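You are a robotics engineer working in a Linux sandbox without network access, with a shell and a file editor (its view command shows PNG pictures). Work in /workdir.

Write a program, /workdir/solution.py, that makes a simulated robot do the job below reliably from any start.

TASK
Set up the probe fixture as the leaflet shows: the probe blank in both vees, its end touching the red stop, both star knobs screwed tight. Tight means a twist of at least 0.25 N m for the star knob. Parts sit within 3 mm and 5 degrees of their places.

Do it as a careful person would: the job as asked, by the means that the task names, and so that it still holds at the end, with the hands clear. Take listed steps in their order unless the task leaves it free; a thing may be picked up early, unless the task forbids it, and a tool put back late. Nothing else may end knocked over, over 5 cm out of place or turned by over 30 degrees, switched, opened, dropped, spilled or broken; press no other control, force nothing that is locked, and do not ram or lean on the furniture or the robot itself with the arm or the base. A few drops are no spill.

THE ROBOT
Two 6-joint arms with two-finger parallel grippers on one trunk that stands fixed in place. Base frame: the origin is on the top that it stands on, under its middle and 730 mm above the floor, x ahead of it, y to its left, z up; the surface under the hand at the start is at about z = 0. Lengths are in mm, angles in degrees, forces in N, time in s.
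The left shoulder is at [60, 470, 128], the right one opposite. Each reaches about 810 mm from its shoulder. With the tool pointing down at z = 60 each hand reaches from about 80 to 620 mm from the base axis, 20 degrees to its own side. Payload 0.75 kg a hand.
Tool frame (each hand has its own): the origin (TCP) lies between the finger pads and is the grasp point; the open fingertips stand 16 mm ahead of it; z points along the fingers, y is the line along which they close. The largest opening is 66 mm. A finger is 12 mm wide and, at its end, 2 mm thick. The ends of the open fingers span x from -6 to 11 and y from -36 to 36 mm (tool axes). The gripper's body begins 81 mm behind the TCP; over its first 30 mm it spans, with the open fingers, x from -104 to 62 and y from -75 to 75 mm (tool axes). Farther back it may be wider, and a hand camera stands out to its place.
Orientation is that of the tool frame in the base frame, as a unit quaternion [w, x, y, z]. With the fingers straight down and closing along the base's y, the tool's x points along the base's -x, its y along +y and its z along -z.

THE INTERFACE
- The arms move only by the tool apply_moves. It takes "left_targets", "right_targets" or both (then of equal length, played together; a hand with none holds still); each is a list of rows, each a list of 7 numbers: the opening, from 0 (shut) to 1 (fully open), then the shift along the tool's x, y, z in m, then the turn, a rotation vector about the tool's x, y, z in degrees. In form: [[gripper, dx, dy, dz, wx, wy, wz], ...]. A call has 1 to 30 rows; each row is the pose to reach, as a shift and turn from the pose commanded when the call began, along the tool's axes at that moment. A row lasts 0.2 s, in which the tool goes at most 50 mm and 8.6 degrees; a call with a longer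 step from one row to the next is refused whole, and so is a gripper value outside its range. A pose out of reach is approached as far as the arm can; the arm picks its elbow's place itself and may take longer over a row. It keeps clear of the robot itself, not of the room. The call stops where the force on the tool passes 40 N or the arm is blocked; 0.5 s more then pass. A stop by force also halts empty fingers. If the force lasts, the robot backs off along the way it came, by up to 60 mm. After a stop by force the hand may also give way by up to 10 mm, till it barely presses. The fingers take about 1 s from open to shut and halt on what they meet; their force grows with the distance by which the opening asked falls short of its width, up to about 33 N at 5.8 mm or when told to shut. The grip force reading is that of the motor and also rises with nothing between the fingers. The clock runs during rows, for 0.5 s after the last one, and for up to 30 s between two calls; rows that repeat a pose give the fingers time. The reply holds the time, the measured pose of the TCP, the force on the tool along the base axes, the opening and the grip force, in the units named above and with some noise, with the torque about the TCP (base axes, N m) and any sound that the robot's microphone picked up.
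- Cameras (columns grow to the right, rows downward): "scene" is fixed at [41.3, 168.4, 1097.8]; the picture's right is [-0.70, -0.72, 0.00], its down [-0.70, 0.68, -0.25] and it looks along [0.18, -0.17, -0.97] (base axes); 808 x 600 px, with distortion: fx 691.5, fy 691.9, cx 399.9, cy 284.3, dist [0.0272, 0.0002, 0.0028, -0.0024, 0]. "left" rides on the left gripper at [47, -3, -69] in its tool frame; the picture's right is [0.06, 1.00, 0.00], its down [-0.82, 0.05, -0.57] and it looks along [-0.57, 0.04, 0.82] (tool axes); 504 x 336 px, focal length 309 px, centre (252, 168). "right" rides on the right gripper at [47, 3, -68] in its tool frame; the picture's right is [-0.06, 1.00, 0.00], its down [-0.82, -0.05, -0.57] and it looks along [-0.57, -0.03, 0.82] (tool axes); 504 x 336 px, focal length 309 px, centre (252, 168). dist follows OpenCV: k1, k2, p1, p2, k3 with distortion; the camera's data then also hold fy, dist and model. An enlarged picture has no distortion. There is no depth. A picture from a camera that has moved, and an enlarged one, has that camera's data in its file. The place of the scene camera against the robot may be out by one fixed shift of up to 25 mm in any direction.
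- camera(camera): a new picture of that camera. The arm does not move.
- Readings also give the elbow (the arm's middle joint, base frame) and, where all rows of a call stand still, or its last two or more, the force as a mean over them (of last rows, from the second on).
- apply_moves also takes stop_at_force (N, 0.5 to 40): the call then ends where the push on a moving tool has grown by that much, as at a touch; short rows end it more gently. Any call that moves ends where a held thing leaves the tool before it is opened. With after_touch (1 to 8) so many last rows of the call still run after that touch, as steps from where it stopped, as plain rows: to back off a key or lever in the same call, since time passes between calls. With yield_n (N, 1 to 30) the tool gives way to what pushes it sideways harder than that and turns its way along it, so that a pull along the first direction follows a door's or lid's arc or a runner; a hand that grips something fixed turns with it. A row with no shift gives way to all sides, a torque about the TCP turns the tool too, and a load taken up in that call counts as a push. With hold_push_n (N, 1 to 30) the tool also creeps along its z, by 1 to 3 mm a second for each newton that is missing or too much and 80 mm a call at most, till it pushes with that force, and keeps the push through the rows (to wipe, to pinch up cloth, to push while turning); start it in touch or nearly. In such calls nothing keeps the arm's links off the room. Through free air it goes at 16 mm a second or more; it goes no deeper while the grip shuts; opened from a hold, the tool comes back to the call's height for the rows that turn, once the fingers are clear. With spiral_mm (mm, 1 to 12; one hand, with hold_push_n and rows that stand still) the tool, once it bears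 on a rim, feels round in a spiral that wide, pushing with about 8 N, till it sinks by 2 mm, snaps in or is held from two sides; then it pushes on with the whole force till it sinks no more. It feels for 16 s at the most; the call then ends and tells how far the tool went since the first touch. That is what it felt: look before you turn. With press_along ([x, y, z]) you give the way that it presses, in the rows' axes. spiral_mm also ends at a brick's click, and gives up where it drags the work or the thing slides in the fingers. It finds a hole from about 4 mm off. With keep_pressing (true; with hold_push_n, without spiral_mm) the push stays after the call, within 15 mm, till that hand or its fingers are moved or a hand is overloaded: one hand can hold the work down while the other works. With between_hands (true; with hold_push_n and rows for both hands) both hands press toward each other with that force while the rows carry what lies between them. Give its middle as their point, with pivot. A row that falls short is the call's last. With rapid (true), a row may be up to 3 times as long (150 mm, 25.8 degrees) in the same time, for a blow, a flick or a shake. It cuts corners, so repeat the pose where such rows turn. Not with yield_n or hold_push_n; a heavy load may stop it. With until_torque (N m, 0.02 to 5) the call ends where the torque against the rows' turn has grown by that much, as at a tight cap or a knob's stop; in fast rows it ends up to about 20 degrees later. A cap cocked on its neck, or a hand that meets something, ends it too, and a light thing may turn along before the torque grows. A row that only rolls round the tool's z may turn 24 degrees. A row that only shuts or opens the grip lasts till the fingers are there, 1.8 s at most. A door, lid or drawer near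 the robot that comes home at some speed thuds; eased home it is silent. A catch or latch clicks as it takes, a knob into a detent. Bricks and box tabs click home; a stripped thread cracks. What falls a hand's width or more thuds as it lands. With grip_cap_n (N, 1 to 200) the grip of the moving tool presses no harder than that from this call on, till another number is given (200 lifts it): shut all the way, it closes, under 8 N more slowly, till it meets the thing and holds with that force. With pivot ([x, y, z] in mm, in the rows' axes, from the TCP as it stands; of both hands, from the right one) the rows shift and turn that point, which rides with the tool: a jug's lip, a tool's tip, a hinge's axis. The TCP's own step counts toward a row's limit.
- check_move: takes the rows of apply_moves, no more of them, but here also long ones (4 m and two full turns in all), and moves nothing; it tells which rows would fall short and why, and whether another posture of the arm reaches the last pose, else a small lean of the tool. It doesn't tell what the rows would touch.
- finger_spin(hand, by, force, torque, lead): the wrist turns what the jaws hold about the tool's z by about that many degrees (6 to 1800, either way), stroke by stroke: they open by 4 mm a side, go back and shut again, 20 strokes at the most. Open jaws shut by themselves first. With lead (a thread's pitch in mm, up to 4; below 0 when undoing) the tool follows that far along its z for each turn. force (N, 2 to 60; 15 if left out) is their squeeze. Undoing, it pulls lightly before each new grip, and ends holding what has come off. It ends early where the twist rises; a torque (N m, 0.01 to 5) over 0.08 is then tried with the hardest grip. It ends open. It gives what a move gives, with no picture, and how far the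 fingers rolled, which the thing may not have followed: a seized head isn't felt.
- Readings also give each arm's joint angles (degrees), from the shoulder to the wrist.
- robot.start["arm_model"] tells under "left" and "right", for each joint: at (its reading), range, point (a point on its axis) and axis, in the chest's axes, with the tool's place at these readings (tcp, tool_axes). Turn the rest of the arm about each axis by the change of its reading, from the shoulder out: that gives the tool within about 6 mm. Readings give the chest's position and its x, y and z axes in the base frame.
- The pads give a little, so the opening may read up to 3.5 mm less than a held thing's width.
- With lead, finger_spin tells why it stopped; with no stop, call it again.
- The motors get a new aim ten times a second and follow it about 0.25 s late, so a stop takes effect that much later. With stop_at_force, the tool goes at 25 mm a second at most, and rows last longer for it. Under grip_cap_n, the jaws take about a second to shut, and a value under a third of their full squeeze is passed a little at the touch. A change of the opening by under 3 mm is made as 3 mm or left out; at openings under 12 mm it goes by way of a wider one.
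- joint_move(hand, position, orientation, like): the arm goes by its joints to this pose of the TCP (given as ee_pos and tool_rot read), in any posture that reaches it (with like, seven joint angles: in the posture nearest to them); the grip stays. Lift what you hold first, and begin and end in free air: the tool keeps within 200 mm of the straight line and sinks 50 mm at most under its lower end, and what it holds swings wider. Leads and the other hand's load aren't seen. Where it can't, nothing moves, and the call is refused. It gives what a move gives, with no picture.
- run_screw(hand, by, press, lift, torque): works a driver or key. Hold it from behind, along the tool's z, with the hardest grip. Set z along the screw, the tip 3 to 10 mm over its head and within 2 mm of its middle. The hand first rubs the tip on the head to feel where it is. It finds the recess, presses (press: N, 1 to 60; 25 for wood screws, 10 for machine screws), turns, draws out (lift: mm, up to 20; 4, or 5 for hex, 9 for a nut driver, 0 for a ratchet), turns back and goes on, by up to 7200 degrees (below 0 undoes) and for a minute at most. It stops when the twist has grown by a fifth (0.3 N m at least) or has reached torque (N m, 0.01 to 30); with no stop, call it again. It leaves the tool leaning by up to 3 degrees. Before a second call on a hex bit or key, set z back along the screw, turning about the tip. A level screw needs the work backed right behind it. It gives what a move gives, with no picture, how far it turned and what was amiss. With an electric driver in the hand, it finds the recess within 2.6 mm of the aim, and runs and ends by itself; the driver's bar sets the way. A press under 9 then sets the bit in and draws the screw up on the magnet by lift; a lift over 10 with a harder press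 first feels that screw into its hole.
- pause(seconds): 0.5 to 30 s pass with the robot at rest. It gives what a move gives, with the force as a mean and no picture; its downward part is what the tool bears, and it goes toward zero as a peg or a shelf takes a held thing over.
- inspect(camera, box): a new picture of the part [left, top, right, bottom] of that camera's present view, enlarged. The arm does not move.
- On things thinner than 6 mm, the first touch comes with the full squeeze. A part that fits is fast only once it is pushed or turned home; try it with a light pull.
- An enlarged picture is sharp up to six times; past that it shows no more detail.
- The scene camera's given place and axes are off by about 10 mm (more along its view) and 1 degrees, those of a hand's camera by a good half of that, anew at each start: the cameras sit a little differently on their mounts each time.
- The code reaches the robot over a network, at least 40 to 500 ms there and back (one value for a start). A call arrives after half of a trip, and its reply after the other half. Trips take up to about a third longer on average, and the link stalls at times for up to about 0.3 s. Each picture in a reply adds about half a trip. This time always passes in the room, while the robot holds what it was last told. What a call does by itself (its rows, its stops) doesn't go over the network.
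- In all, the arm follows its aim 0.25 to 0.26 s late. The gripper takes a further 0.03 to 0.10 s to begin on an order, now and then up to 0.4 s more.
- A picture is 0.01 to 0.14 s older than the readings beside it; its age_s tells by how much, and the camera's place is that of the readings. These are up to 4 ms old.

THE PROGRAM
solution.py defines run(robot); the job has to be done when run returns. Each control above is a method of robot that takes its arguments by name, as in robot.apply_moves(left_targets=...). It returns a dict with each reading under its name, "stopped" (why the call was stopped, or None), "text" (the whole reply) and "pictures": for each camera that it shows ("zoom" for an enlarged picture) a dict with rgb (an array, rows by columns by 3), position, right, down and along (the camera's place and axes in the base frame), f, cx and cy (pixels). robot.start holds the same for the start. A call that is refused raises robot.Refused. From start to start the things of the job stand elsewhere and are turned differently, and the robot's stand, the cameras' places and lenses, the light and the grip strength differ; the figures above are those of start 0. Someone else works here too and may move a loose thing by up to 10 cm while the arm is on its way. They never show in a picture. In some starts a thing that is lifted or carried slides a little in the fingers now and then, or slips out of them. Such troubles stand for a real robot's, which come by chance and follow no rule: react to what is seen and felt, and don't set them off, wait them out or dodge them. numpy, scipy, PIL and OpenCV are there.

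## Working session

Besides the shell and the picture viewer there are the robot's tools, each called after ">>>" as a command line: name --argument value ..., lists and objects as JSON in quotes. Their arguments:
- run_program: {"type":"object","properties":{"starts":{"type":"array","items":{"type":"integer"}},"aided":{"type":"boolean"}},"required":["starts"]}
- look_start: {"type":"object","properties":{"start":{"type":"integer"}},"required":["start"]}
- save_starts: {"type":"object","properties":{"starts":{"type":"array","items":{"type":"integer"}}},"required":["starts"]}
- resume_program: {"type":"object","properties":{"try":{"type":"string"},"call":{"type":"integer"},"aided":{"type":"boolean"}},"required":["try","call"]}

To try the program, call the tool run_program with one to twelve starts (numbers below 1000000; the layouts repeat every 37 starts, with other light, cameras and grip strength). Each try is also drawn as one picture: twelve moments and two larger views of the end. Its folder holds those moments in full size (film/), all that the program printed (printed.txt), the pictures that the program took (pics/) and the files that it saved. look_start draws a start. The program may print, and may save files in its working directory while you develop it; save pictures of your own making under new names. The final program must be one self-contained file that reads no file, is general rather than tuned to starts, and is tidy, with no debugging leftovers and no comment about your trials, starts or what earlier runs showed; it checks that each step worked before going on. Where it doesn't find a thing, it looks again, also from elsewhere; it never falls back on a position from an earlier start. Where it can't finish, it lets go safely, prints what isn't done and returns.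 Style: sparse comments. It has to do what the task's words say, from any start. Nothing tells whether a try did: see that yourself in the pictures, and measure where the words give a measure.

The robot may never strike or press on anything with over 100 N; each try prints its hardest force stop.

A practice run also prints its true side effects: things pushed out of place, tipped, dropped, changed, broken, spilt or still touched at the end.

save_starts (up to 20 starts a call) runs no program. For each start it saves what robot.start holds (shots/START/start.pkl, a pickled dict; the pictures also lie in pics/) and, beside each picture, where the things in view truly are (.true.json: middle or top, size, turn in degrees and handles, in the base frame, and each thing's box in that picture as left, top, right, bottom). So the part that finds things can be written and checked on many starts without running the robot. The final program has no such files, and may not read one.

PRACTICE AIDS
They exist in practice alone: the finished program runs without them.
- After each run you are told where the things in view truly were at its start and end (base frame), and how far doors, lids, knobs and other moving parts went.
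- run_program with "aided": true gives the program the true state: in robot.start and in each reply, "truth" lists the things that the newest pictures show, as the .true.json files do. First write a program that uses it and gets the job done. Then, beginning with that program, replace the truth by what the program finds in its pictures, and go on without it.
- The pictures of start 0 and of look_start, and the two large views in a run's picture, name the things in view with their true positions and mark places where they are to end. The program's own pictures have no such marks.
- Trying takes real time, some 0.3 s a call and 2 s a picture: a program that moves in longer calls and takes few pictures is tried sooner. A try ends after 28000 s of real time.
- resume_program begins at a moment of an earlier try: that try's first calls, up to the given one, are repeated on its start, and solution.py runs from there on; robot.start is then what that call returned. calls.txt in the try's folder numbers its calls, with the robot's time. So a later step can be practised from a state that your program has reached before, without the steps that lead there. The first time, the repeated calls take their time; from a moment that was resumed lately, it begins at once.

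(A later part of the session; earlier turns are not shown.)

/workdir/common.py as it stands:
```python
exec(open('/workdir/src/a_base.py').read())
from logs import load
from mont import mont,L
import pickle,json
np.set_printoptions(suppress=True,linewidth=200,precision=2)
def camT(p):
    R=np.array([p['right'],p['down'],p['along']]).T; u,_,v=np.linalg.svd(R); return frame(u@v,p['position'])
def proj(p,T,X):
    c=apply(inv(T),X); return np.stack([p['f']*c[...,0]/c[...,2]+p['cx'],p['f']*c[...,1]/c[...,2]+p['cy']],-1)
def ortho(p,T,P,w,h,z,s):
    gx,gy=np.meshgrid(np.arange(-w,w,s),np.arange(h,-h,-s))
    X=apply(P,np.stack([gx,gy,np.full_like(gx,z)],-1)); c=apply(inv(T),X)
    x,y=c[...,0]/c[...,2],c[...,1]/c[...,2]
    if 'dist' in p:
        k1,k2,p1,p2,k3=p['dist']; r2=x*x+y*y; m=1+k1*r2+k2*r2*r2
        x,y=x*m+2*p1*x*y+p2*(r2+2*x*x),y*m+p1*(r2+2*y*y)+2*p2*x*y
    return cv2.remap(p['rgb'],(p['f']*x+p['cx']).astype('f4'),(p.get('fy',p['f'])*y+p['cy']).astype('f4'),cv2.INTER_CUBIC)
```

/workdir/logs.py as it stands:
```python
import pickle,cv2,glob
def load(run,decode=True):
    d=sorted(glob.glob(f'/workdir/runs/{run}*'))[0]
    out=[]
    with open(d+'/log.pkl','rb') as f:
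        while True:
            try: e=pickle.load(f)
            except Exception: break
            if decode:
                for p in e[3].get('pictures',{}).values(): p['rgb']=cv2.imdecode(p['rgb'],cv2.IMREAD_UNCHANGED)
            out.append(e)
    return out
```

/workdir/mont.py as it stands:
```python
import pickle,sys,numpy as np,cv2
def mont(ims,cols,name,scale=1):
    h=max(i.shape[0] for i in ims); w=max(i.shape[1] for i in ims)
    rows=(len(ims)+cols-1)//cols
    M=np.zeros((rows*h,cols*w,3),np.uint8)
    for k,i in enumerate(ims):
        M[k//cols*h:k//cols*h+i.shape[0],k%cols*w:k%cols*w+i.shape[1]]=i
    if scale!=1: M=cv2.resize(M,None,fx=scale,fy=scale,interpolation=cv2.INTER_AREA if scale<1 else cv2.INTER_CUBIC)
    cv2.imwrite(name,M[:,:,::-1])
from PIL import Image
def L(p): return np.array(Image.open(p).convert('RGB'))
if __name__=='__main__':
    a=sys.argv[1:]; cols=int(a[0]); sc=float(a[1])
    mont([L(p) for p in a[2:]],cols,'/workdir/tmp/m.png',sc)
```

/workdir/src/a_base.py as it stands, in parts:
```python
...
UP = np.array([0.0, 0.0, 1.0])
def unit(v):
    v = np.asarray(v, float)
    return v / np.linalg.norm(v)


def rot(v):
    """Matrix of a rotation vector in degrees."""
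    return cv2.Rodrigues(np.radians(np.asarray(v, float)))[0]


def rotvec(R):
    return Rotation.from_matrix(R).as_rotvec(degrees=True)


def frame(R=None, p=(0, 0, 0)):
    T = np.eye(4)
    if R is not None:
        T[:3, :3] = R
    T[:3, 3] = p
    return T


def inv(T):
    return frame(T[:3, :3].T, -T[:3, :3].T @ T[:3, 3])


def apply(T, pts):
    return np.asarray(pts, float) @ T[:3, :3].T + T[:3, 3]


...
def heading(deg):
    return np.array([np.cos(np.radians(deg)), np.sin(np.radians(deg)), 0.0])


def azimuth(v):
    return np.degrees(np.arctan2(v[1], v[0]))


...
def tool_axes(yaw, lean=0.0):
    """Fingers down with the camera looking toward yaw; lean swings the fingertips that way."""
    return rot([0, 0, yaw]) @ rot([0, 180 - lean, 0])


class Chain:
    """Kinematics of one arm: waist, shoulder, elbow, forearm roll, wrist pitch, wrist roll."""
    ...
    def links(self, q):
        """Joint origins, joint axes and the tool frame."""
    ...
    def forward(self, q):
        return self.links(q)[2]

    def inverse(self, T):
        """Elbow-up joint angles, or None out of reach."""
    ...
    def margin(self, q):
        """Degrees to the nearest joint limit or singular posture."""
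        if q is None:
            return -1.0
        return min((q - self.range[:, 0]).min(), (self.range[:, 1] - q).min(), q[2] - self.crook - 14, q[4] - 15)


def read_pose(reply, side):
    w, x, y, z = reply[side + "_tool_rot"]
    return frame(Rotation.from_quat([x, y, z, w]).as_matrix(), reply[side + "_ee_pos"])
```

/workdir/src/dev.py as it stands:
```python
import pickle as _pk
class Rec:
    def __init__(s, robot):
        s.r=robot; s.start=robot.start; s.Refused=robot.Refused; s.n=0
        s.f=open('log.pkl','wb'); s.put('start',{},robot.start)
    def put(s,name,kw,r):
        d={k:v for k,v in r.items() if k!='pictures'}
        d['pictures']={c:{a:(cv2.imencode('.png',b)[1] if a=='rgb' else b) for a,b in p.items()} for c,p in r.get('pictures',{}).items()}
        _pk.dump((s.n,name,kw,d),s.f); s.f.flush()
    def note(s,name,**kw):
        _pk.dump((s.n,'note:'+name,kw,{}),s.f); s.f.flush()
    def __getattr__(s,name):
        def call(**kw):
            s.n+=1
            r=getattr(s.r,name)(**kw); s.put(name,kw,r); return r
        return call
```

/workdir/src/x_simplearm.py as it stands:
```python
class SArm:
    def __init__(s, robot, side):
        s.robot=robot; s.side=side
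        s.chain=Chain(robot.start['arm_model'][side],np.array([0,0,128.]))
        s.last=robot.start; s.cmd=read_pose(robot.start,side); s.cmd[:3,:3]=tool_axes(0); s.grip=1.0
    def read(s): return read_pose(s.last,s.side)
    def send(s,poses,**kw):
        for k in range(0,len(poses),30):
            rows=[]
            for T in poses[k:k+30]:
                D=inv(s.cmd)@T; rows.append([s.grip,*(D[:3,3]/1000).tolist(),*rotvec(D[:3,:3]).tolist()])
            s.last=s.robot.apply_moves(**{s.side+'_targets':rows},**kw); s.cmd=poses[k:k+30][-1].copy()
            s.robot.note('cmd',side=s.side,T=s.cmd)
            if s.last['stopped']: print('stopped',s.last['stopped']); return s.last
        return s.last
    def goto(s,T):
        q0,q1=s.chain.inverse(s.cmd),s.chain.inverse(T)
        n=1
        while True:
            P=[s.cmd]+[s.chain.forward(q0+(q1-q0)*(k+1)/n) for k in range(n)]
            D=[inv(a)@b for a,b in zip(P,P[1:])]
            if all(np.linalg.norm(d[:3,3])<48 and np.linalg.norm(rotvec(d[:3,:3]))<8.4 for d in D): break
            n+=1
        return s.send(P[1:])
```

View /workdir/tmp/m.png

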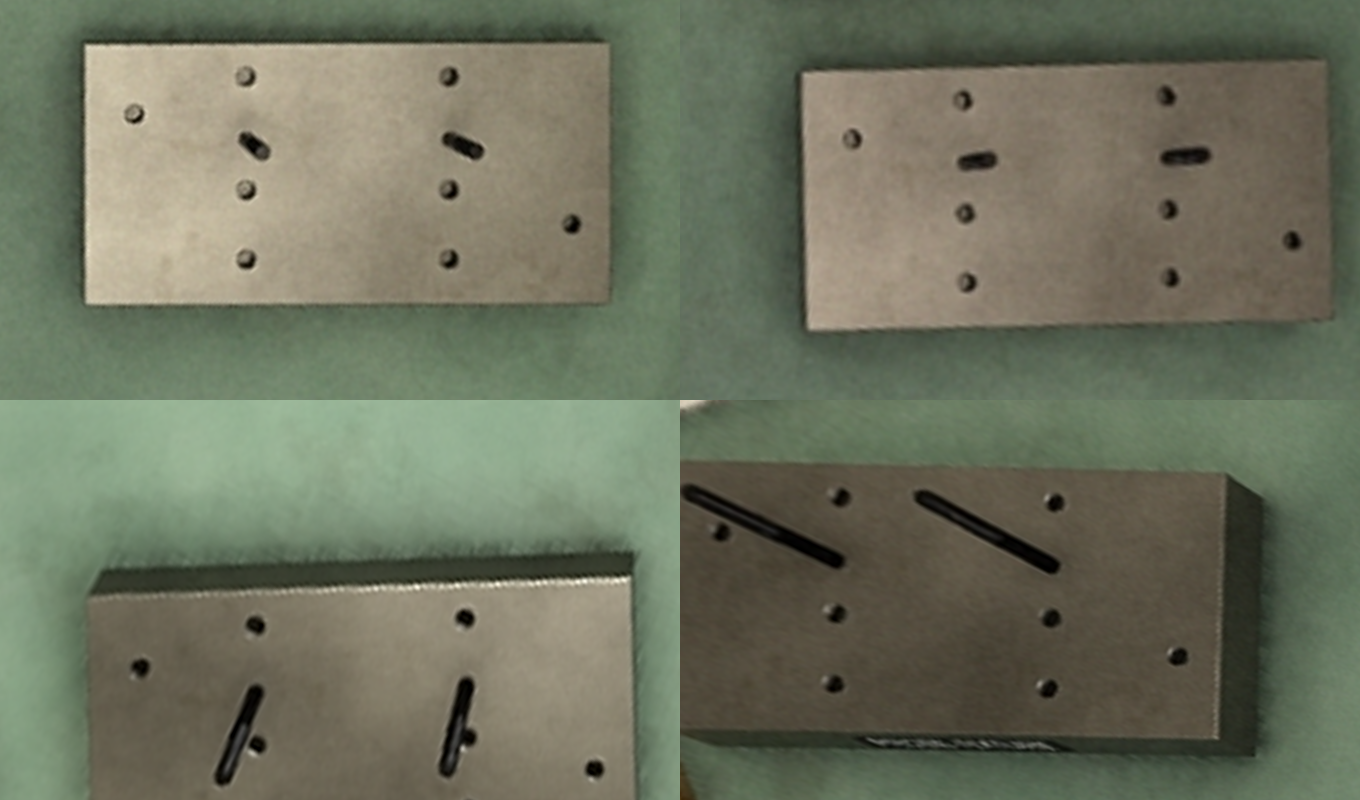

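```bash
cd /workdir; cat > an1.py <<'E'
from common import *
def plate_edges(g):
    hx,d1,d2,hy,sx,sy,ex,ey,r,sty,top=g
    P=[];Tn=[];kind=[]
    for (a,b) in (((-130,-65),(130,-65)),((130,-65),(130,65)),((130,65),(-130,65)),((-130,65),(-130,-65))):
        a,b=np.array(a),np.array(b); n=int(np.linalg.norm(b-a)/6)
        for t in (np.arange(n)+.5)/n: P.append([*(a+(b-a)*t),0]); Tn.append([*unit(b-a),0]); kind.append(0)
    for c in [(s*hx,y) for s in (-1,1) for y in (d1,d2,hy)]+[(sx,sy),(ex,ey)]:
        for a in np.arange(16)*np.pi/8: P.append([c[0]+r*np.cos(a),c[1]+r*np.sin(a),0]); Tn.append([-np.sin(a),np.cos(a),0]); kind.append(1)
    return np.array(P,float),np.array(Tn),np.array(kind)
G0=np.array([50,-7.7,-42.5,48.4,111,-25,-105.5,30,4.8,16,54])
def prep(p):
    im=cv2.GaussianBlur(p['rgb'].astype('f4'),(0,0),0.7); p['log']=np.log(im+12)
    g=im.mean(2); dark=(g<42).astype('u1'); n,lab=cv2.connectedComponents(cv2.morphologyEx(dark,cv2.MORPH_OPEN,np.ones((3,3))))
    m=np.zeros(g.shape,'u1')
    cv2.fillPoly(m,[np.array([[0,150],[150,108],[165,150],[100,336],[0,336]]),np.array([[504,160],[352,108],[338,150],[405,336],[504,336]])],1)
    p['mask']=m
def profiles(p,uv,nrm,rng,step):
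    s=np.arange(-rng,rng+.01,step); q=uv[:,None]+nrm[:,None]*s[None,:,None]
    x,y=q[...,0].astype('f4'),q[...,1].astype('f4')
    v=cv2.remap(p['log'],x,y,cv2.INTER_LINEAR,borderMode=cv2.BORDER_REPLICATE)
    bad=cv2.remap(p['mask'],x,y,cv2.INTER_NEAREST,borderValue=1)
    return s,v,bad
def normals(p,T,X,t):
    uv=proj(p,T,X); d=proj(p,T,X+t*.1)-uv; d/=np.linalg.norm(d,axis=1)[:,None]
    return uv,np.stack([-d[:,1],d[:,0]],1)
def strength(v,kind,sign):
    d=np.zeros_like(v); d[:,1:-1]=v[:,2:]-v[:,:-2]
    gr=(d[...,1]-d[...,0])*sign
    return np.where(kind[:,None]==0,np.maximum(gr,0)*2+0.3*np.abs(d.mean(2))*(gr>0),np.maximum(d.mean(2)*sign,0))
def measure(p,T,g,rng):
    X,t,kind=plate_edges(g); uv,n=normals(p,T,X,t)
    s,v,bad=profiles(p,uv,n,rng,.5); e=strength(v,kind,1)*(bad==0)
    e=e*np.exp(-.5*(s/rng)**2); k=e[:,1:-1].argmax(1)+1; i=np.arange(len(k)); a,b,c=e[i,k-1],e[i,k],e[i,k+1]
    off=s[k]+.25*(a-c)/np.minimum(a-2*b+c,-1e-6)
    ok=(b>0.04)&(bad[:,len(s)//2]==0)
    return ok,uv+n*off[:,None],n
def upd(T,x): return T@frame(rot(x[:3]),x[3:6])
def fit(p,T,g,ranges=(12,8,5,3,2,2)):
    X=plate_edges(g)[0]
    for rng in ranges:
        ok,m,n=measure(p,T,g,rng)
        f=lambda x:((proj(p,upd(T,x),X[ok])-m[ok])*n[ok]).sum(1)
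        r=least_squares(lambda x:np.r_[f(x),x*.02],np.zeros(6),loss='cauchy',f_scale=rng/5); T=upd(T,r.x)
    return T,(np.abs(f(np.zeros(6)))<.7).sum(),ok.sum()
def coarse(p,T,g):
    X,t,kind=plate_edges(g); uv,n=normals(p,T,X,t)
    lg=cv2.GaussianBlur(p['log'],(0,0),2.0)
    gx,gy=cv2.Sobel(lg,-1,1,0),cv2.Sobel(lg,-1,0,1)
    gx[p['mask']>0]=0; gy[p['mask']>0]=0
    ch=lambda a:(a[...,1]-a[...,0],a.mean(2))
    d=np.arange(-44,45,2); D=np.stack(np.meshgrid(d,d),-1).reshape(-1,2)
    q=(uv[None]+D[:,None]).astype('f4'); sc=0
    for k in (0,1):
        S=lambda a:cv2.remap(a,q[:,kind==k,0],q[:,kind==k,1],cv2.INTER_LINEAR)
        e=S(ch(gx)[k])*n[kind==k,0]+S(ch(gy)[k])*n[kind==k,1]
        sc=sc+np.clip(e*(6 if k==0 else 2),0,1).sum(1)
    b=D[sc.argmax()]
    return upd(T,[np.degrees(b[1]/p['f']),-np.degrees(b[0]/p['f']),0,0,0,0])
def draw(p,T,g):
    im=p['rgb'].copy()
    for u in proj(p,T,plate_edges(g)[0]): cv2.circle(im,tuple(np.round(u*16).astype(int).tolist()),8,(255,0,0),-1,8,4)
    return im
if __name__=='__main__':
  out=[];ims=[]
  for st in (3,7,20,34):
    Lg=load(f'006_start{st}'); t=Lg[0][3]['truth'][0]; P=frame(rot([0,0,t['yaw']]),[*t['centre'][:2],20])
    for i,(n,name,kw,r) in enumerate(Lg):
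        if name!='camera': continue
        h=kw['camera']; p=r['pictures'][h]; prep(p); T0=inv(P)@camT(p)
        T,good,nok=fit(p,coarse(p,T0,G0),G0)
        out.append(dict(st=st,h=h,p=p,T=T,T0=T0,P=P,good=good,nok=nok,read=Lg[i-1][3],start=Lg[0][3]))
        ims.append(draw(p,T,G0))
  print([(int(o['good']),int(o['nok'])) for o in out][::3])
  mont(ims[5::15],4,'tmp/m.png',.8); pickle.dump(out,open('tmp/cal.pkl','wb'))
E
time python3 an1.py
```

```text
[(104, 149), (146, 204), (125, 190), (114, 167), (92, 147), (83, 138), (119, 200), (98, 138), (104, 161), (130, 209), (94, 174), (122, 215), (127, 197), (81, 124), (132, 150), (113, 160), (122, 167), (117, 187), (107, 154), (98, 174), (132, 196), (108, 184), (88, 134), (120, 208), (103, 183), (91, 162), (124, 204), (110, 171), (110, 153), (122, 153), (87, 143), (102, 149), (121, 189), (86, 146), (85, 135), (148, 199), (92, 145), (84, 132), (100, 159), (112, 182), (119, 190), (116, 158), (117, 195), (35, 59), (97, 152), (111, 191), (110, 189), (117, 172), (102, 160), (89, 153), (110, 192), (88, 129), (96, 137), (116, 185), (111, 168), (137, 204), (146, 199), (94, 140), (128, 156)]
real	0m50.587s
user	0m46.965s
sys	0m4.899s
```

View /workdir/tmp/m.png

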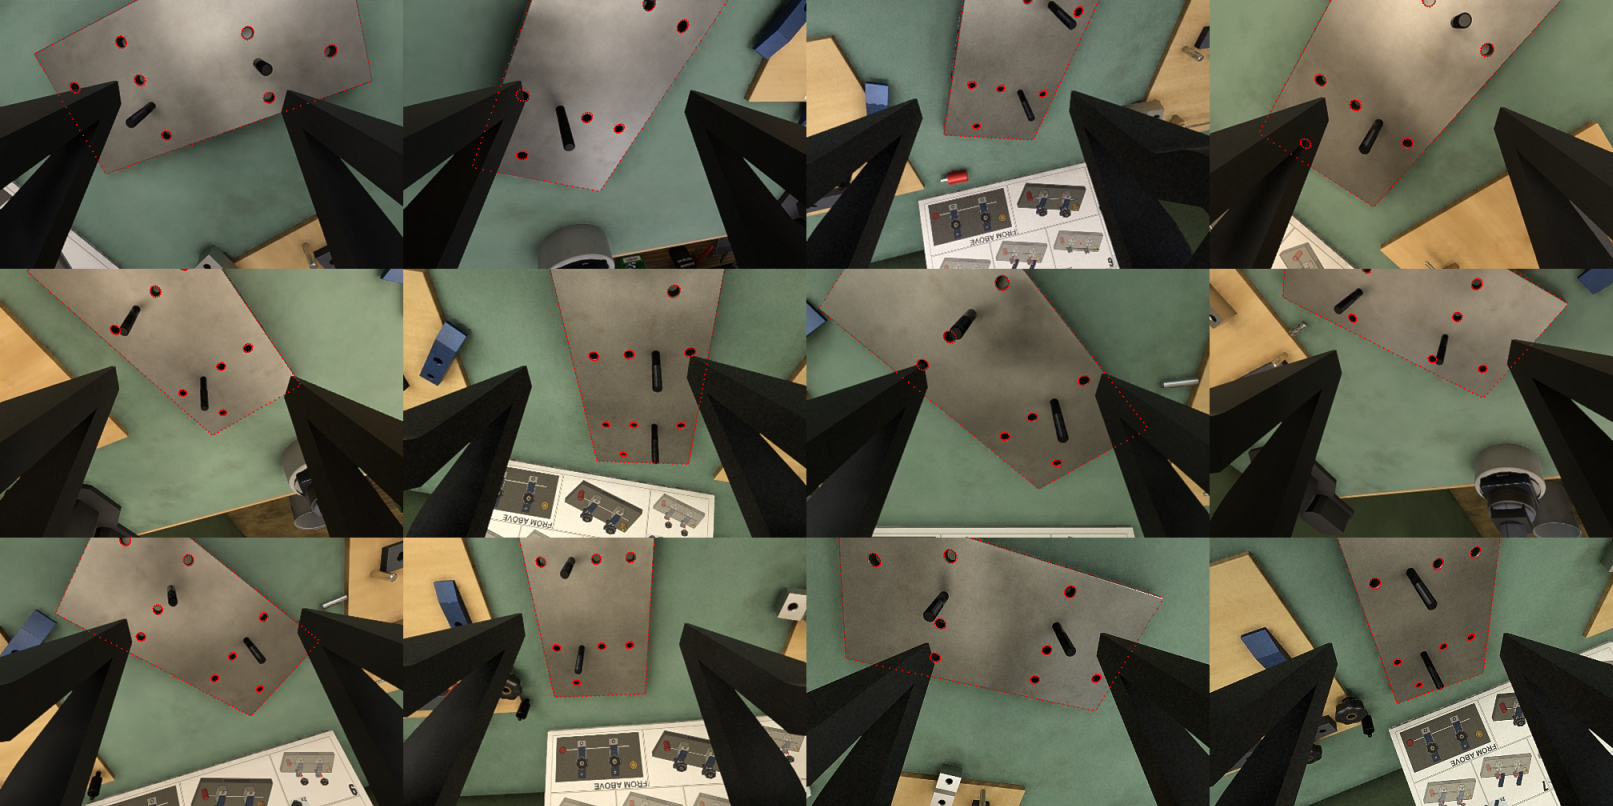

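```bash
cd /workdir; cat > an2.py <<'E'
from an1 import *
out=pickle.load(open('tmp/cal.pkl','rb'))
g=G0.copy(); g[8]=4.5
for it in range(5):
    H=np.zeros((9,9));b=np.zeros(9)
    for o in out:
        if o['good']<70: continue
        p=o['p']; o['T'],o['good2'],_=fit(p,o['T'],g,(2,1.5)); T=o['T']
        ok,m,n=measure(p,T,g,1.5)
        def f(x):
            gg=g.copy(); gg[:9]+=x[6:]; return ((proj(p,upd(T,x),plate_edges(gg)[0][ok])-m[ok])*n[ok]).sum(1)
        r=f(np.zeros(15)); J=np.stack([(f(e*.01)-r)/.01 for e in np.eye(15)],1); w=1/(1+(r/.5)**2)
        A=J.T@(J*w[:,None]); c=J.T@(w*r); K=A[6:,:6]@np.linalg.inv(A[:6,:6])
        H+=A[6:,6:]-K@A[:6,6:]; b+=c[6:]-K@c[:6]
    g[:9]-=np.linalg.solve(H,b)*1.3; print(g, np.mean([o.get('good2',0) for o in out]))
pickle.dump(out,open('tmp/cal.pkl','wb'))
for o in out[44:66]:
    R=read_pose(o['read'],o['h']); X=inv(R)@camT(o['p']); Tt=o['P']@o['T']@inv(X); E=inv(R)@Tt
    print(np.array(o['read'][o['h']+'_joint angles'])[[0,1,3,4,5,6]],'world',Tt[:3,3]-R[:3,3],rotvec(Tt[:3,:3]@R[:3,:3].T),'tool',E[:3,3],rotvec(E[:3,:3]),o['good'])
E
time python3 an2.py
```

```text
[  50.04   -7.88  -42.31   48.27  110.81  -25.05 -105.39   30.02    4.19   16.     54.  ] 136.32954545454547
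[  50.07   -7.96  -42.23   48.21  110.69  -25.07 -105.3    30.02    4.03   16.     54.  ] 152.79545454545453
[  50.09   -8.01  -42.19   48.18  110.61  -25.08 -105.25   30.01    3.94   16.     54.  ] 157.71022727272728
[  50.11   -8.03  -42.18   48.17  110.56  -25.08 -105.22   30.01    3.89   16.     54.  ] 158.73863636363637
[  50.11   -8.04  -42.17   48.16  110.53  -25.08 -105.21   30.01    3.87   16.     54.  ] 158.51704545454547
[ 66.6  17.4  81.8 -11.   75.1 166.5] world [ 4.58 -0.2  -2.34] [ 2.25  0.94 -1.96] tool [ 0.68 -3.93  3.25] [-0.74 -1.91  2.37] 87
[ 65.3 -10.1 121.3  -8.6  39.  153.2] world [ 3.14 -1.43 -2.78] [ 2.53 -0.25 -2.06] tool [-0.32 -2.05  3.91] [-1.02 -1.67  2.62] 113
[ 58.7  34.1  48.2   6.3 104.9 150. ] world [ 1.66 -0.08 -1.86] [ 1.32  1.17 -2.72] tool [ 0.17 -1.92  1.58] [-1.04 -1.73  2.54] 100
[ 69.3  -1.8 109.9 -11.6  54.3 120. ] world [ 0.8  -0.01 -3.07] [ 2.41  0.05 -1.93] tool [-0.49  0.53  3.08] [-1.69 -0.9   2.42] 86
[ 71.1  17.1  68.7  -2.1  95.4 107.6] world [-0.78  1.37 -0.4 ] [ 1.97  0.86 -2.34] tool [-0.18  1.56  0.42] [-2.   -0.5   2.42] 122
[ 62.  -13.4 128.   11.4  32.2 104.7] world [-0.84 -1.84 -2.14] [ 1.95  0.03 -2.56] tool [1.15 0.7  2.62] [-2.11 -0.21  2.43] 113
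[ 56.2   8.2  96.8  11.1  66.1 100.5] world [-0.39 -1.1  -0.51] [ 1.59  1.07 -2.79] tool [ 0.95 -0.38  0.77] [-2.4  -0.17  2.38] 108
[61.7  4.8 93.7  6.2 73.4 55.3] world [-2.97  4.05 -2.11] [ 1.47  0.45 -2.59] tool [3.3  4.09 1.44] [-1.45  1.02  2.44] 117
[65.2  8.3 82.2  0.6 89.8 53.7] world [-2.21  5.55 -0.96] [ 1.53  0.73 -2.48] tool [3.25 5.01 0.98] [-1.38  1.02  2.47] 140
[66.  11.1 85.3 -3.3 84.3 18. ] world [-0.7   8.71 -1.33] [ 1.38  0.71 -2.46] tool [6.98 5.18 1.6 ] [-0.37  1.35  2.54] 121
[65.4 16.7 81.2 -4.3 83.5 13. ] world [-0.75  8.42 -1.07] [ 1.5   0.79 -2.39] tool [7.16 4.39 1.46] [-0.29  1.48  2.51] 107
[ 67.1   3.  107.2 -17.3  55.7  -2.2] world [ 4.05  8.48 -5.03] [ 2.01  0.23 -2.06] tool [8.44 4.35 4.84] [0.28 1.33 2.55] 67
[49.4 14.3 88.4 16.1 81.6 -7.6] world [-2.2   7.07 -0.79] [ 0.44  0.84 -2.97] tool [6.99 2.54 0.41] [0.3  1.64 2.63] 107
[ 62.9   2.  109.4  -5.3  54.4 -28.6] world [ 3.21  8.68 -4.26] [ 1.66  0.48 -2.44] tool [9.52 1.89 3.08] [1.03 1.14 2.57] 98
[ 56.3  -8.3 112.2   2.5  60.7 -45.5] world [ 3.05  8.14 -4.63] [ 1.29  0.57 -2.6 ] tool [9.39 0.88 2.85] [1.36 0.75 2.52] 115
[ 61.5 -18.9 121.6  -9.8  51.8 -67.4] world [ 6.92  7.32 -4.35] [ 1.95  0.26 -2.11] tool [10.12 -1.92  3.77] [1.55 0.16 2.43] 122
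[ 55.4  17.6  65.8  -0.8  97.9 -81.8] world [ 3.95  7.91 -0.84] [ 1.22  0.99 -2.45] tool [ 8.26 -3.08  1.04] [1.53 0.16 2.47] 132
[  58.9   22.3   60.9   -5.3   97.4 -101. ] world [ 5.79  5.6  -0.37] [ 1.69  1.04 -2.33] tool [ 7.33 -3.17  1.09] [ 1.74 -0.31  2.5 ] 144
[  32.7    5.1  103.9   29.3   69.1 -109.8] world [ 2.33  3.84 -4.61] [-0.17  0.64 -3.2 ] tool [ 5.95 -1.38  2.03] [ 1.7  -1.01  2.6 ] 108
[  49.5   15.5   82.1    7.8   84.5 -112. ] world [ 5.15  6.2  -1.83] [ 0.77  1.01 -2.65] tool [ 7.11 -4.15  0.8 ] [ 1.42 -0.73  2.47] 108
[  55.    -0.8  102.9    4.1   63.7 -142.5] world [ 7.3   2.43 -2.14] [ 1.58  0.85 -2.7 ] tool [ 6.02 -4.8   2.13] [ 0.88 -1.79  2.55] 96
[  58.5   29.8   53.7    2.7   97.1 -149.2] world [ 6.36  1.09 -2.32] [ 1.89  1.33 -2.53] tool [ 5.19 -4.02  2.  ] [ 1.13 -2.15  2.41] 106
real	1m17.084s
user	1m15.609s
sys	0m1.436s
```

```bash
cd /workdir; cat > an3.py <<'E'
from an1 import *
out=pickle.load(open('tmp/cal.pkl','rb'))
g=np.array([50,-8,-42,48,110.3,-25,-105,30,3.9,16,54])
def gravity(ch,q):
    o,a,T=ch.links(q)
    pts=[(.8,(o[1]+o[2])/2,1),(.65,(o[2]+o[3])/2,2),(.9,o[3]+T[:3,2]*75,5)]
    return np.array([sum(m*9.8e-3*np.cross(p-o[j],-UP)@a[j] for m,p,k in pts if k>=j) for j in range(6)])
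D={}
for o in out:
    if o.get('good2',0)<100: continue
    h=o['h']; ch=Chain(o['start']['arm_model'][h],np.array([0,0,128.])); p0=o['start']['pictures'][h]
    X0=inv(read_pose(o['start'],h))@camT(p0)
    o['ch']=ch; D.setdefault((o['st'],h),[]).append(o)
for key,l in D.items():
    Xs=[inv(read_pose(o['read'],o['h']))@camT(o['p']) for o in l]
    X0=frame(Rotation.from_matrix([X[:3,:3] for X in Xs]).mean().as_matrix(),np.median([X[:3,3] for X in Xs],0))
    for o in l:
        o['X0']=X0; o['q']=o['ch'].inverse(camT(o['p'])@inv(X0)); o['tau']=gravity(o['ch'],o['q'])
        o['T'],_,_=fit(o['p'],o['T'],g,(1.5,))
        ok,m,n=measure(o['p'],o['T'],g,1.5); X=plate_edges(g)[0][ok]
        f=lambda x:((proj(o['p'],upd(o['T'],x),X)-m[ok])*n[ok]).sum(1)
        r=f(np.zeros(6)); J=np.stack([(f(e*.01)-r)/.01 for e in np.eye(6)],1)/np.sqrt(1+(r/.5)**2)[:,None]
        o['W']=np.linalg.cholesky(J.T@J/len(r)+1e-9*np.eye(6)).T
pickle.dump({k:[{a:b for a,b in o.items() if a not in('p','start','ch')}|{'model':o['start']['arm_model'][o['h']]} for o in l] for k,l in D.items()},open('tmp/cal2.pkl','wb'))
E
python3 an3.py; cat > an4.py <<'E'
from common import *
D=pickle.load(open('tmp/cal2.pkl','rb'))
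for (st,h),l in D.items():
  ch=Chain(l[0]['model'],np.array([0,0,128.]))
  for use in ('off','off+sag'):
    def errs(x):
        P=l[0]['P']@frame(rot([0,0,x[12]]),x[13:16]); X=l[0]['X0']@frame(rot(x[6:9]),x[9:12]); E=[]
        for o in l:
            q=o['q']+x[:6]
            if 'sag' in use: q[1:5]+=x[16:20]*o['tau'][1:5]
            e=inv(o['T'])@inv(P)@ch.forward(q)@X; E.append(np.r_[rotvec(e[:3,:3]),e[:3,3]])
        return np.array(E)
    sig=np.r_[[3]*6,[.6]*3,[5]*3,.3,.3,.3,3,[3]*4]
    r=least_squares(lambda x:np.r_[np.concatenate([o['W']@e for o,e in zip(l,errs(x))]),x/sig*.3],np.zeros(20),loss='soft_l1',f_scale=.5)
    E=errs(r.x); px=np.array([np.linalg.norm(o['W']@e) for o,e in zip(l,E)])
    print(st,h,use,len(l),'px med %.2f max %.2f'%(np.median(px),px.max()),'dq',r.x[:6],'X',r.x[6:12],'P',r.x[12:16],'c',r.x[16:])
  print('    ',np.median(np.abs(E),0))
E
python3 an4.py
```

```text
3 left off 22 px med 0.25 max 0.37 dq [ 0.2  -0.05  0.06 -0.48  0.05  1.05] X [ 0.58  0.13  0.15 -0.4   3.88 -6.22] P [ 0.38  0.21 -0.27  0.48] c [0. 0. 0. 0.]
3 left off+sag 22 px med 0.23 max 0.33 dq [ 0.23 -0.42  0.92 -0.52 -0.01  1.08] X [ 0.59  0.13  0.15 -0.37  3.32 -5.25] P [ 0.38  0.03 -0.08  0.4 ] c [ 0.02 -0.18  0.4   0.22]
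     [0.26 0.16 0.13 0.78 1.15 0.25]
3 right off 22 px med 0.20 max 0.32 dq [-0.21  0.12 -0.01 -0.29  0.64 -0.18] X [  0.04  -0.53  -0.46   7.18   0.26 -14.43] P [ 0.01 -0.01 -0.2   1.64] c [0. 0. 0. 0.]
3 right off+sag 22 px med 0.19 max 0.32 dq [-0.19  0.22 -0.15 -0.32  0.7  -0.22] X [  0.01  -0.48  -0.42   6.9   -1.22 -12.66] P [ 0.05  0.   -0.05 -0.26] c [-0.01  0.01  0.5   0.64]
     [0.06 0.16 0.06 0.81 0.56 0.32]
7 left off 21 px med 0.30 max 0.47 dq [ 0.4   0.35 -0.71  0.06  2.05  2.05] X [-0.21  0.04  0.13 -0.58 -4.98 -1.72] P [ 0.75 -0.2   0.85  1.87] c [0. 0. 0. 0.]
7 left off+sag 21 px med 0.27 max 0.36 dq [ 0.37  0.99 -0.54  0.08  1.97  2.11] X [-0.2   0.04  0.13 -0.53 -5.46 -0.99] P [ 0.67 -0.08  0.07 -0.45] c [-0.06 -0.09 -0.09  0.13]
     [0.16 0.18 0.08 0.94 0.85 0.32]
7 right off 22 px med 0.24 max 0.39 dq [-1.4   0.07 -0.31  3.43  1.33  0.82] X [ 0.12  0.15  0.17 -2.04  0.26 -9.01] P [0.04 0.2  0.33 0.98] c [0. 0. 0. 0.]
7 right off+sag 22 px med 0.21 max 0.36 dq [-1.38 -0.71  0.82  3.39  1.09  0.9 ] X [ 0.19  0.11  0.15 -1.78 -0.51 -7.21] P [0.01 0.04 0.06 0.64] c [ 0.05 -0.17  0.56  0.19]
     [0.12 0.17 0.09 0.72 0.53 0.28]
20 left off 22 px med 0.24 max 0.48 dq [-0.21 -0.06 -0.02  0.46 -0.4   0.96] X [-0.28  0.32  0.3  -2.13 -4.34 -0.56] P [ 0.1  -0.03 -0.1   0.87] c [0. 0. 0. 0.]
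20 left off+sag 22 px med 0.24 max 0.49 dq [-0.21 -0.19  0.05  0.46 -0.4   0.96] X [-0.27  0.32  0.3  -2.14 -4.46 -0.37] P [ 0.11 -0.02 -0.03  0.95] c [ 0.01 -0.01  0.08  0.08]
     [0.16 0.18 0.05 0.82 0.74 0.41]
20 right off 21 px med 0.38 max 0.65 dq [-1.98 -0.17 -0.23  6.28  0.13  3.23] X [-0.06  0.28  0.43 -5.88  3.89 -2.21] P [ 0.03  3.23  0.27 -0.57] c [0. 0. 0. 0.]
20 right off+sag 21 px med 0.29 max 0.62 dq [-1.85 -2.09  1.36  6.22 -0.01  3.25] X [ 0.13  0.21  0.37 -5.58  3.31 -0.07] P [0.18 0.2  0.07 1.23] c [ 0.11 -0.15  1.2  -0.2 ]
     [0.36 0.22 0.21 1.15 2.03 0.28]
34 left off 22 px med 0.26 max 0.37 dq [-1.15  0.13 -0.26  1.64 -1.36 -2.33] X [-0.16 -0.07 -0.17  1.08  5.26 -9.81] P [-0.09 -0.12  0.18  0.9 ] c [0. 0. 0. 0.]
34 left off+sag 22 px med 0.24 max 0.40 dq [-1.13 -0.26  0.08  1.59 -1.47 -2.33] X [-0.16 -0.06 -0.16  1.03  4.   -7.9 ] P [-0.08 -0.06  0.08 -0.37] c [ 0.02 -0.03  0.64  0.39]
     [0.18 0.12 0.08 0.62 0.85 0.13]
34 right off 22 px med 0.22 max 0.32 dq [-0.14  0.07  0.22 -0.29  0.36 -1.59] X [ 0.07 -0.23 -0.21 -1.82 -3.49 -3.52] P [-0.19  0.19  0.37  1.06] c [0. 0. 0. 0.]
34 right off+sag 22 px med 0.19 max 0.32 dq [-0.14  0.33  0.07 -0.28  0.49 -1.64] X [ 0.03 -0.21 -0.2  -1.92 -4.21 -2.89] P [-0.15  0.07  0.11  0.26] c [-0.02 -0.03  0.06  0.48]
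     [0.13 0.14 0.07 0.68 0.51 0.24]
```

```bash
cd /workdir; cat > an5.py <<'E'
from common import *
s=pickle.load(open('shots/0/start.pkl','rb')); ch=Chain(s['arm_model']['left'],np.array([0,0,128.]))
p=s['pictures']['left']; X=inv(read_pose(s,'left'))@camT(p); X=frame(np.array([[0,1,0],[-.82,0,-.572],[-.572,0,.82]]).T,[47,0,-69])
m=np.zeros((336,504),'u1'); cv2.fillPoly(m,[np.array([[0,140],[150,100],[175,150],[110,336],[0,336]]),np.array([[504,140],[354,100],[329,150],[394,336],[504,336]])],1)
m[:12]=1;m[:,:15]=1;m[:,-15:]=1
G=np.array([[x,y,15] for x in range(80,610,25) for y in range(-40,570,25) if np.hypot(x-60,y-470)>95 and not(x>520 and y<190) and np.hypot(x,y)>90])
W=np.where((G[:,0]>150)&(G[:,0]<540)&(G[:,1]>100)&(G[:,1]<500),1,.5)
C=[];V=[]
for x in range(140,520,40):
 for y in range(60,560,40):
  for z in (200,):
   for yaw in range(-180,180,30):
    for lean in (-25,-10,5):
     T=frame(tool_axes(yaw,lean),[x,y,z]); q=ch.inverse(T)
     if ch.margin(q)<8 or abs(q[3])>50 or np.hypot(x-60,y-470)<190 or (x>430 and y<330): continue
     Cm=T@X; uv=proj(p,Cm,G); d=G-Cm[:3,3]; dist=np.linalg.norm(d,axis=1)
     ok=(uv>=0).all(1)&(uv<[503,335]).all(1)&(apply(inv(Cm),G)[:,2]>0); ok[ok]&=m[uv[ok,1].astype(int),uv[ok,0].astype(int)]==0
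     ok&=(dist<400)
     C.append((x,y,z,yaw,lean)); V.append((d/dist[:,None]*ok[:,None]).astype('f4'))
V=np.array(V); print(len(V))
sel=[]
def gains(sel):
    cov=np.zeros(len(G)); nov=np.ones(V.shape[:2],'f4')*(np.abs(V).sum(2)>0)
    for k in sel:
        vis=np.abs(V[k]).sum(1)>0; cov+=vis
        nov=np.minimum(nov,np.where(vis,np.clip(np.arccos(np.clip((V*V[k]).sum(2),-1,1))/.45,0,1),1))
    return (nov*W*.45**cov).sum(1),cov
for k in range(11): sel.append(gains(sel)[0].argmax())
for it in range(2):
    for k in range(len(sel)): sel[k]=gains(sel[:k]+sel[k+1:])[0].argmax()
cov=gains(sel)[1]; print(np.bincount(cov.astype(int)),np.bincount(cov[W==1].astype(int)))
Q=[ch.inverse(frame(tool_axes(*C[k][3:]),C[k][:3])) for k in sel]
for k in np.argsort([q[5] for q in Q]): print(C[sel[k]],Q[k].round())
E
time python3 an5.py
```

```text
3208
[  1  53 194 134  72  21  11   1] [  0   4  60 105  51  20  11   1]
(260, 300, 200, 90, -10) [ -34.  -22.  118.   -8.   78. -123.]
(460, 340, 200, 60, -10) [-13.  14.  78. -10.  91. -73.]
(140, 140, 200, 0, -10) [-71.  -2.  98.  -9.  87. -70.]
(260, 60, 200, 0, -10) [-60.  23.  64.  -9.  98. -61.]
(220, 220, 200, -90, -10) [-61.  -6. 103.   5.  92.  29.]
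(420, 220, 200, -90, -10) [-38.  20.  68.   8.  98.  52.]
(500, 540, 200, -90, -10) [ 5. 16. 74. 10. 89. 94.]
(500, 380, 200, -120, -10) [-16.  16.  75.  10.  87. 104.]
(300, 500, 200, -120, -10) [ -0. -26. 121.   9.  80. 119.]
(340, 140, 200, -180, -10) [-53.  10.  83.   8.  81. 126.]
(340, 380, 200, -180, -25) [-25. -27. 125.  12.  60. 151.]
real	0m19.893s
user	0m19.474s
sys	0m0.597s
```

```bash
cd /workdir; cat > src/x_exp2.py <<'E'
SURVEY=[(260,300,90,-10),(460,340,60,-10),(140,140,0,-10),(260,60,0,-10),(220,220,-90,-10),(420,220,-90,-10),(500,540,-90,-10),(500,380,-120,-10),(300,500,-120,-10),(340,140,-180,-10),(340,380,-180,-25)]
def run(robot):
    robot=Rec(robot)
    A={h:SArm(robot,h) for h in ('left','right')}
    truth={}
    def add(r):
        for t in r['truth']: truth[(t['name'],tuple(t['centre']))]=t
    add(robot.start)
    plate=[t for t in robot.start['truth'] if t['name']=='tooling plate'][0]
    c=np.array(plate['centre']); c[2]=20
    park={'left':frame(tool_axes(0),[280,500,230]),'right':frame(tool_axes(0),[280,-500,230])}
    for h in A: A[h].goto(park[h])
    def shot(a,tag,**kw):
        robot.pause(seconds=0.5); robot.note('shot',tag=tag,**kw); r=robot.camera(camera=a.side); add(r); return r['pictures'][a.side]
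    for h,a in A.items():
        sg=1 if h=='left' else -1
        for x,y,yaw,lean in SURVEY:
            a.goto(frame(tool_axes(yaw*sg,lean),[x,y*sg,200])); shot(a,'survey')
        az=azimuth(c-a.chain.shoulder)
        for dy,lean in ((160,-20),(90,-10),(0,0),(-90,-15),(-160,-25)):
            R=tool_axes(az+dy*sg,lean); view=R@unit([-0.35,0,0.92])
            for back in (0,30,60,90,120):
                T=frame(R,c-view*270-R@[47,0,-69]-heading(az)*back)
                if a.chain.margin(a.chain.inverse(T))>2 and T[0,3]<440: a.goto(T); shot(a,'plate'); break
        a.goto(frame(tool_axes(0),[300,330*sg,130]))
        for g in (1,.7,.4,.15,0,1):
            a.grip=g; a.send([a.cmd]); shot(a,'finger')
            if g in (.15,1): robot.inspect(camera=h,box=[168,84,336,196] if g<1 else [100,80,226,164])
        for t in list(truth.values()):
            p=np.array(t['centre'])
            if p[1]*sg<=0 or t['name'] in ('tooling plate','clamp board','probe fixture leaflet') or 'board' in t['name']: continue
            az=azimuth(p-a.chain.shoulder)
            for dy in (-50,50):
                R=tool_axes(az+dy); view=R@unit([-0.36,0,0.93]); T=frame(R,p-view*175-R@[47,0,-69])
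                if a.chain.margin(a.chain.inverse(T))<2 or np.linalg.norm((T[:3,3]-a.chain.shoulder)[:2])<190 or (T[0,3]>480 and abs(T[1,3])<280): continue
                a.goto(T); shot(a,'close',thing=t); robot.inspect(camera=h,box=[139,15,365,166])
        a.goto(frame(tool_axes(0),[300,330*sg,200])); a.goto(park[h])
    robot.note('truth',things=list(truth.values()))
E
cat src/a_base.py src/dev.py src/x_simplearm.py src/x_exp2.py > solution.py
```

```text
(no output)
```

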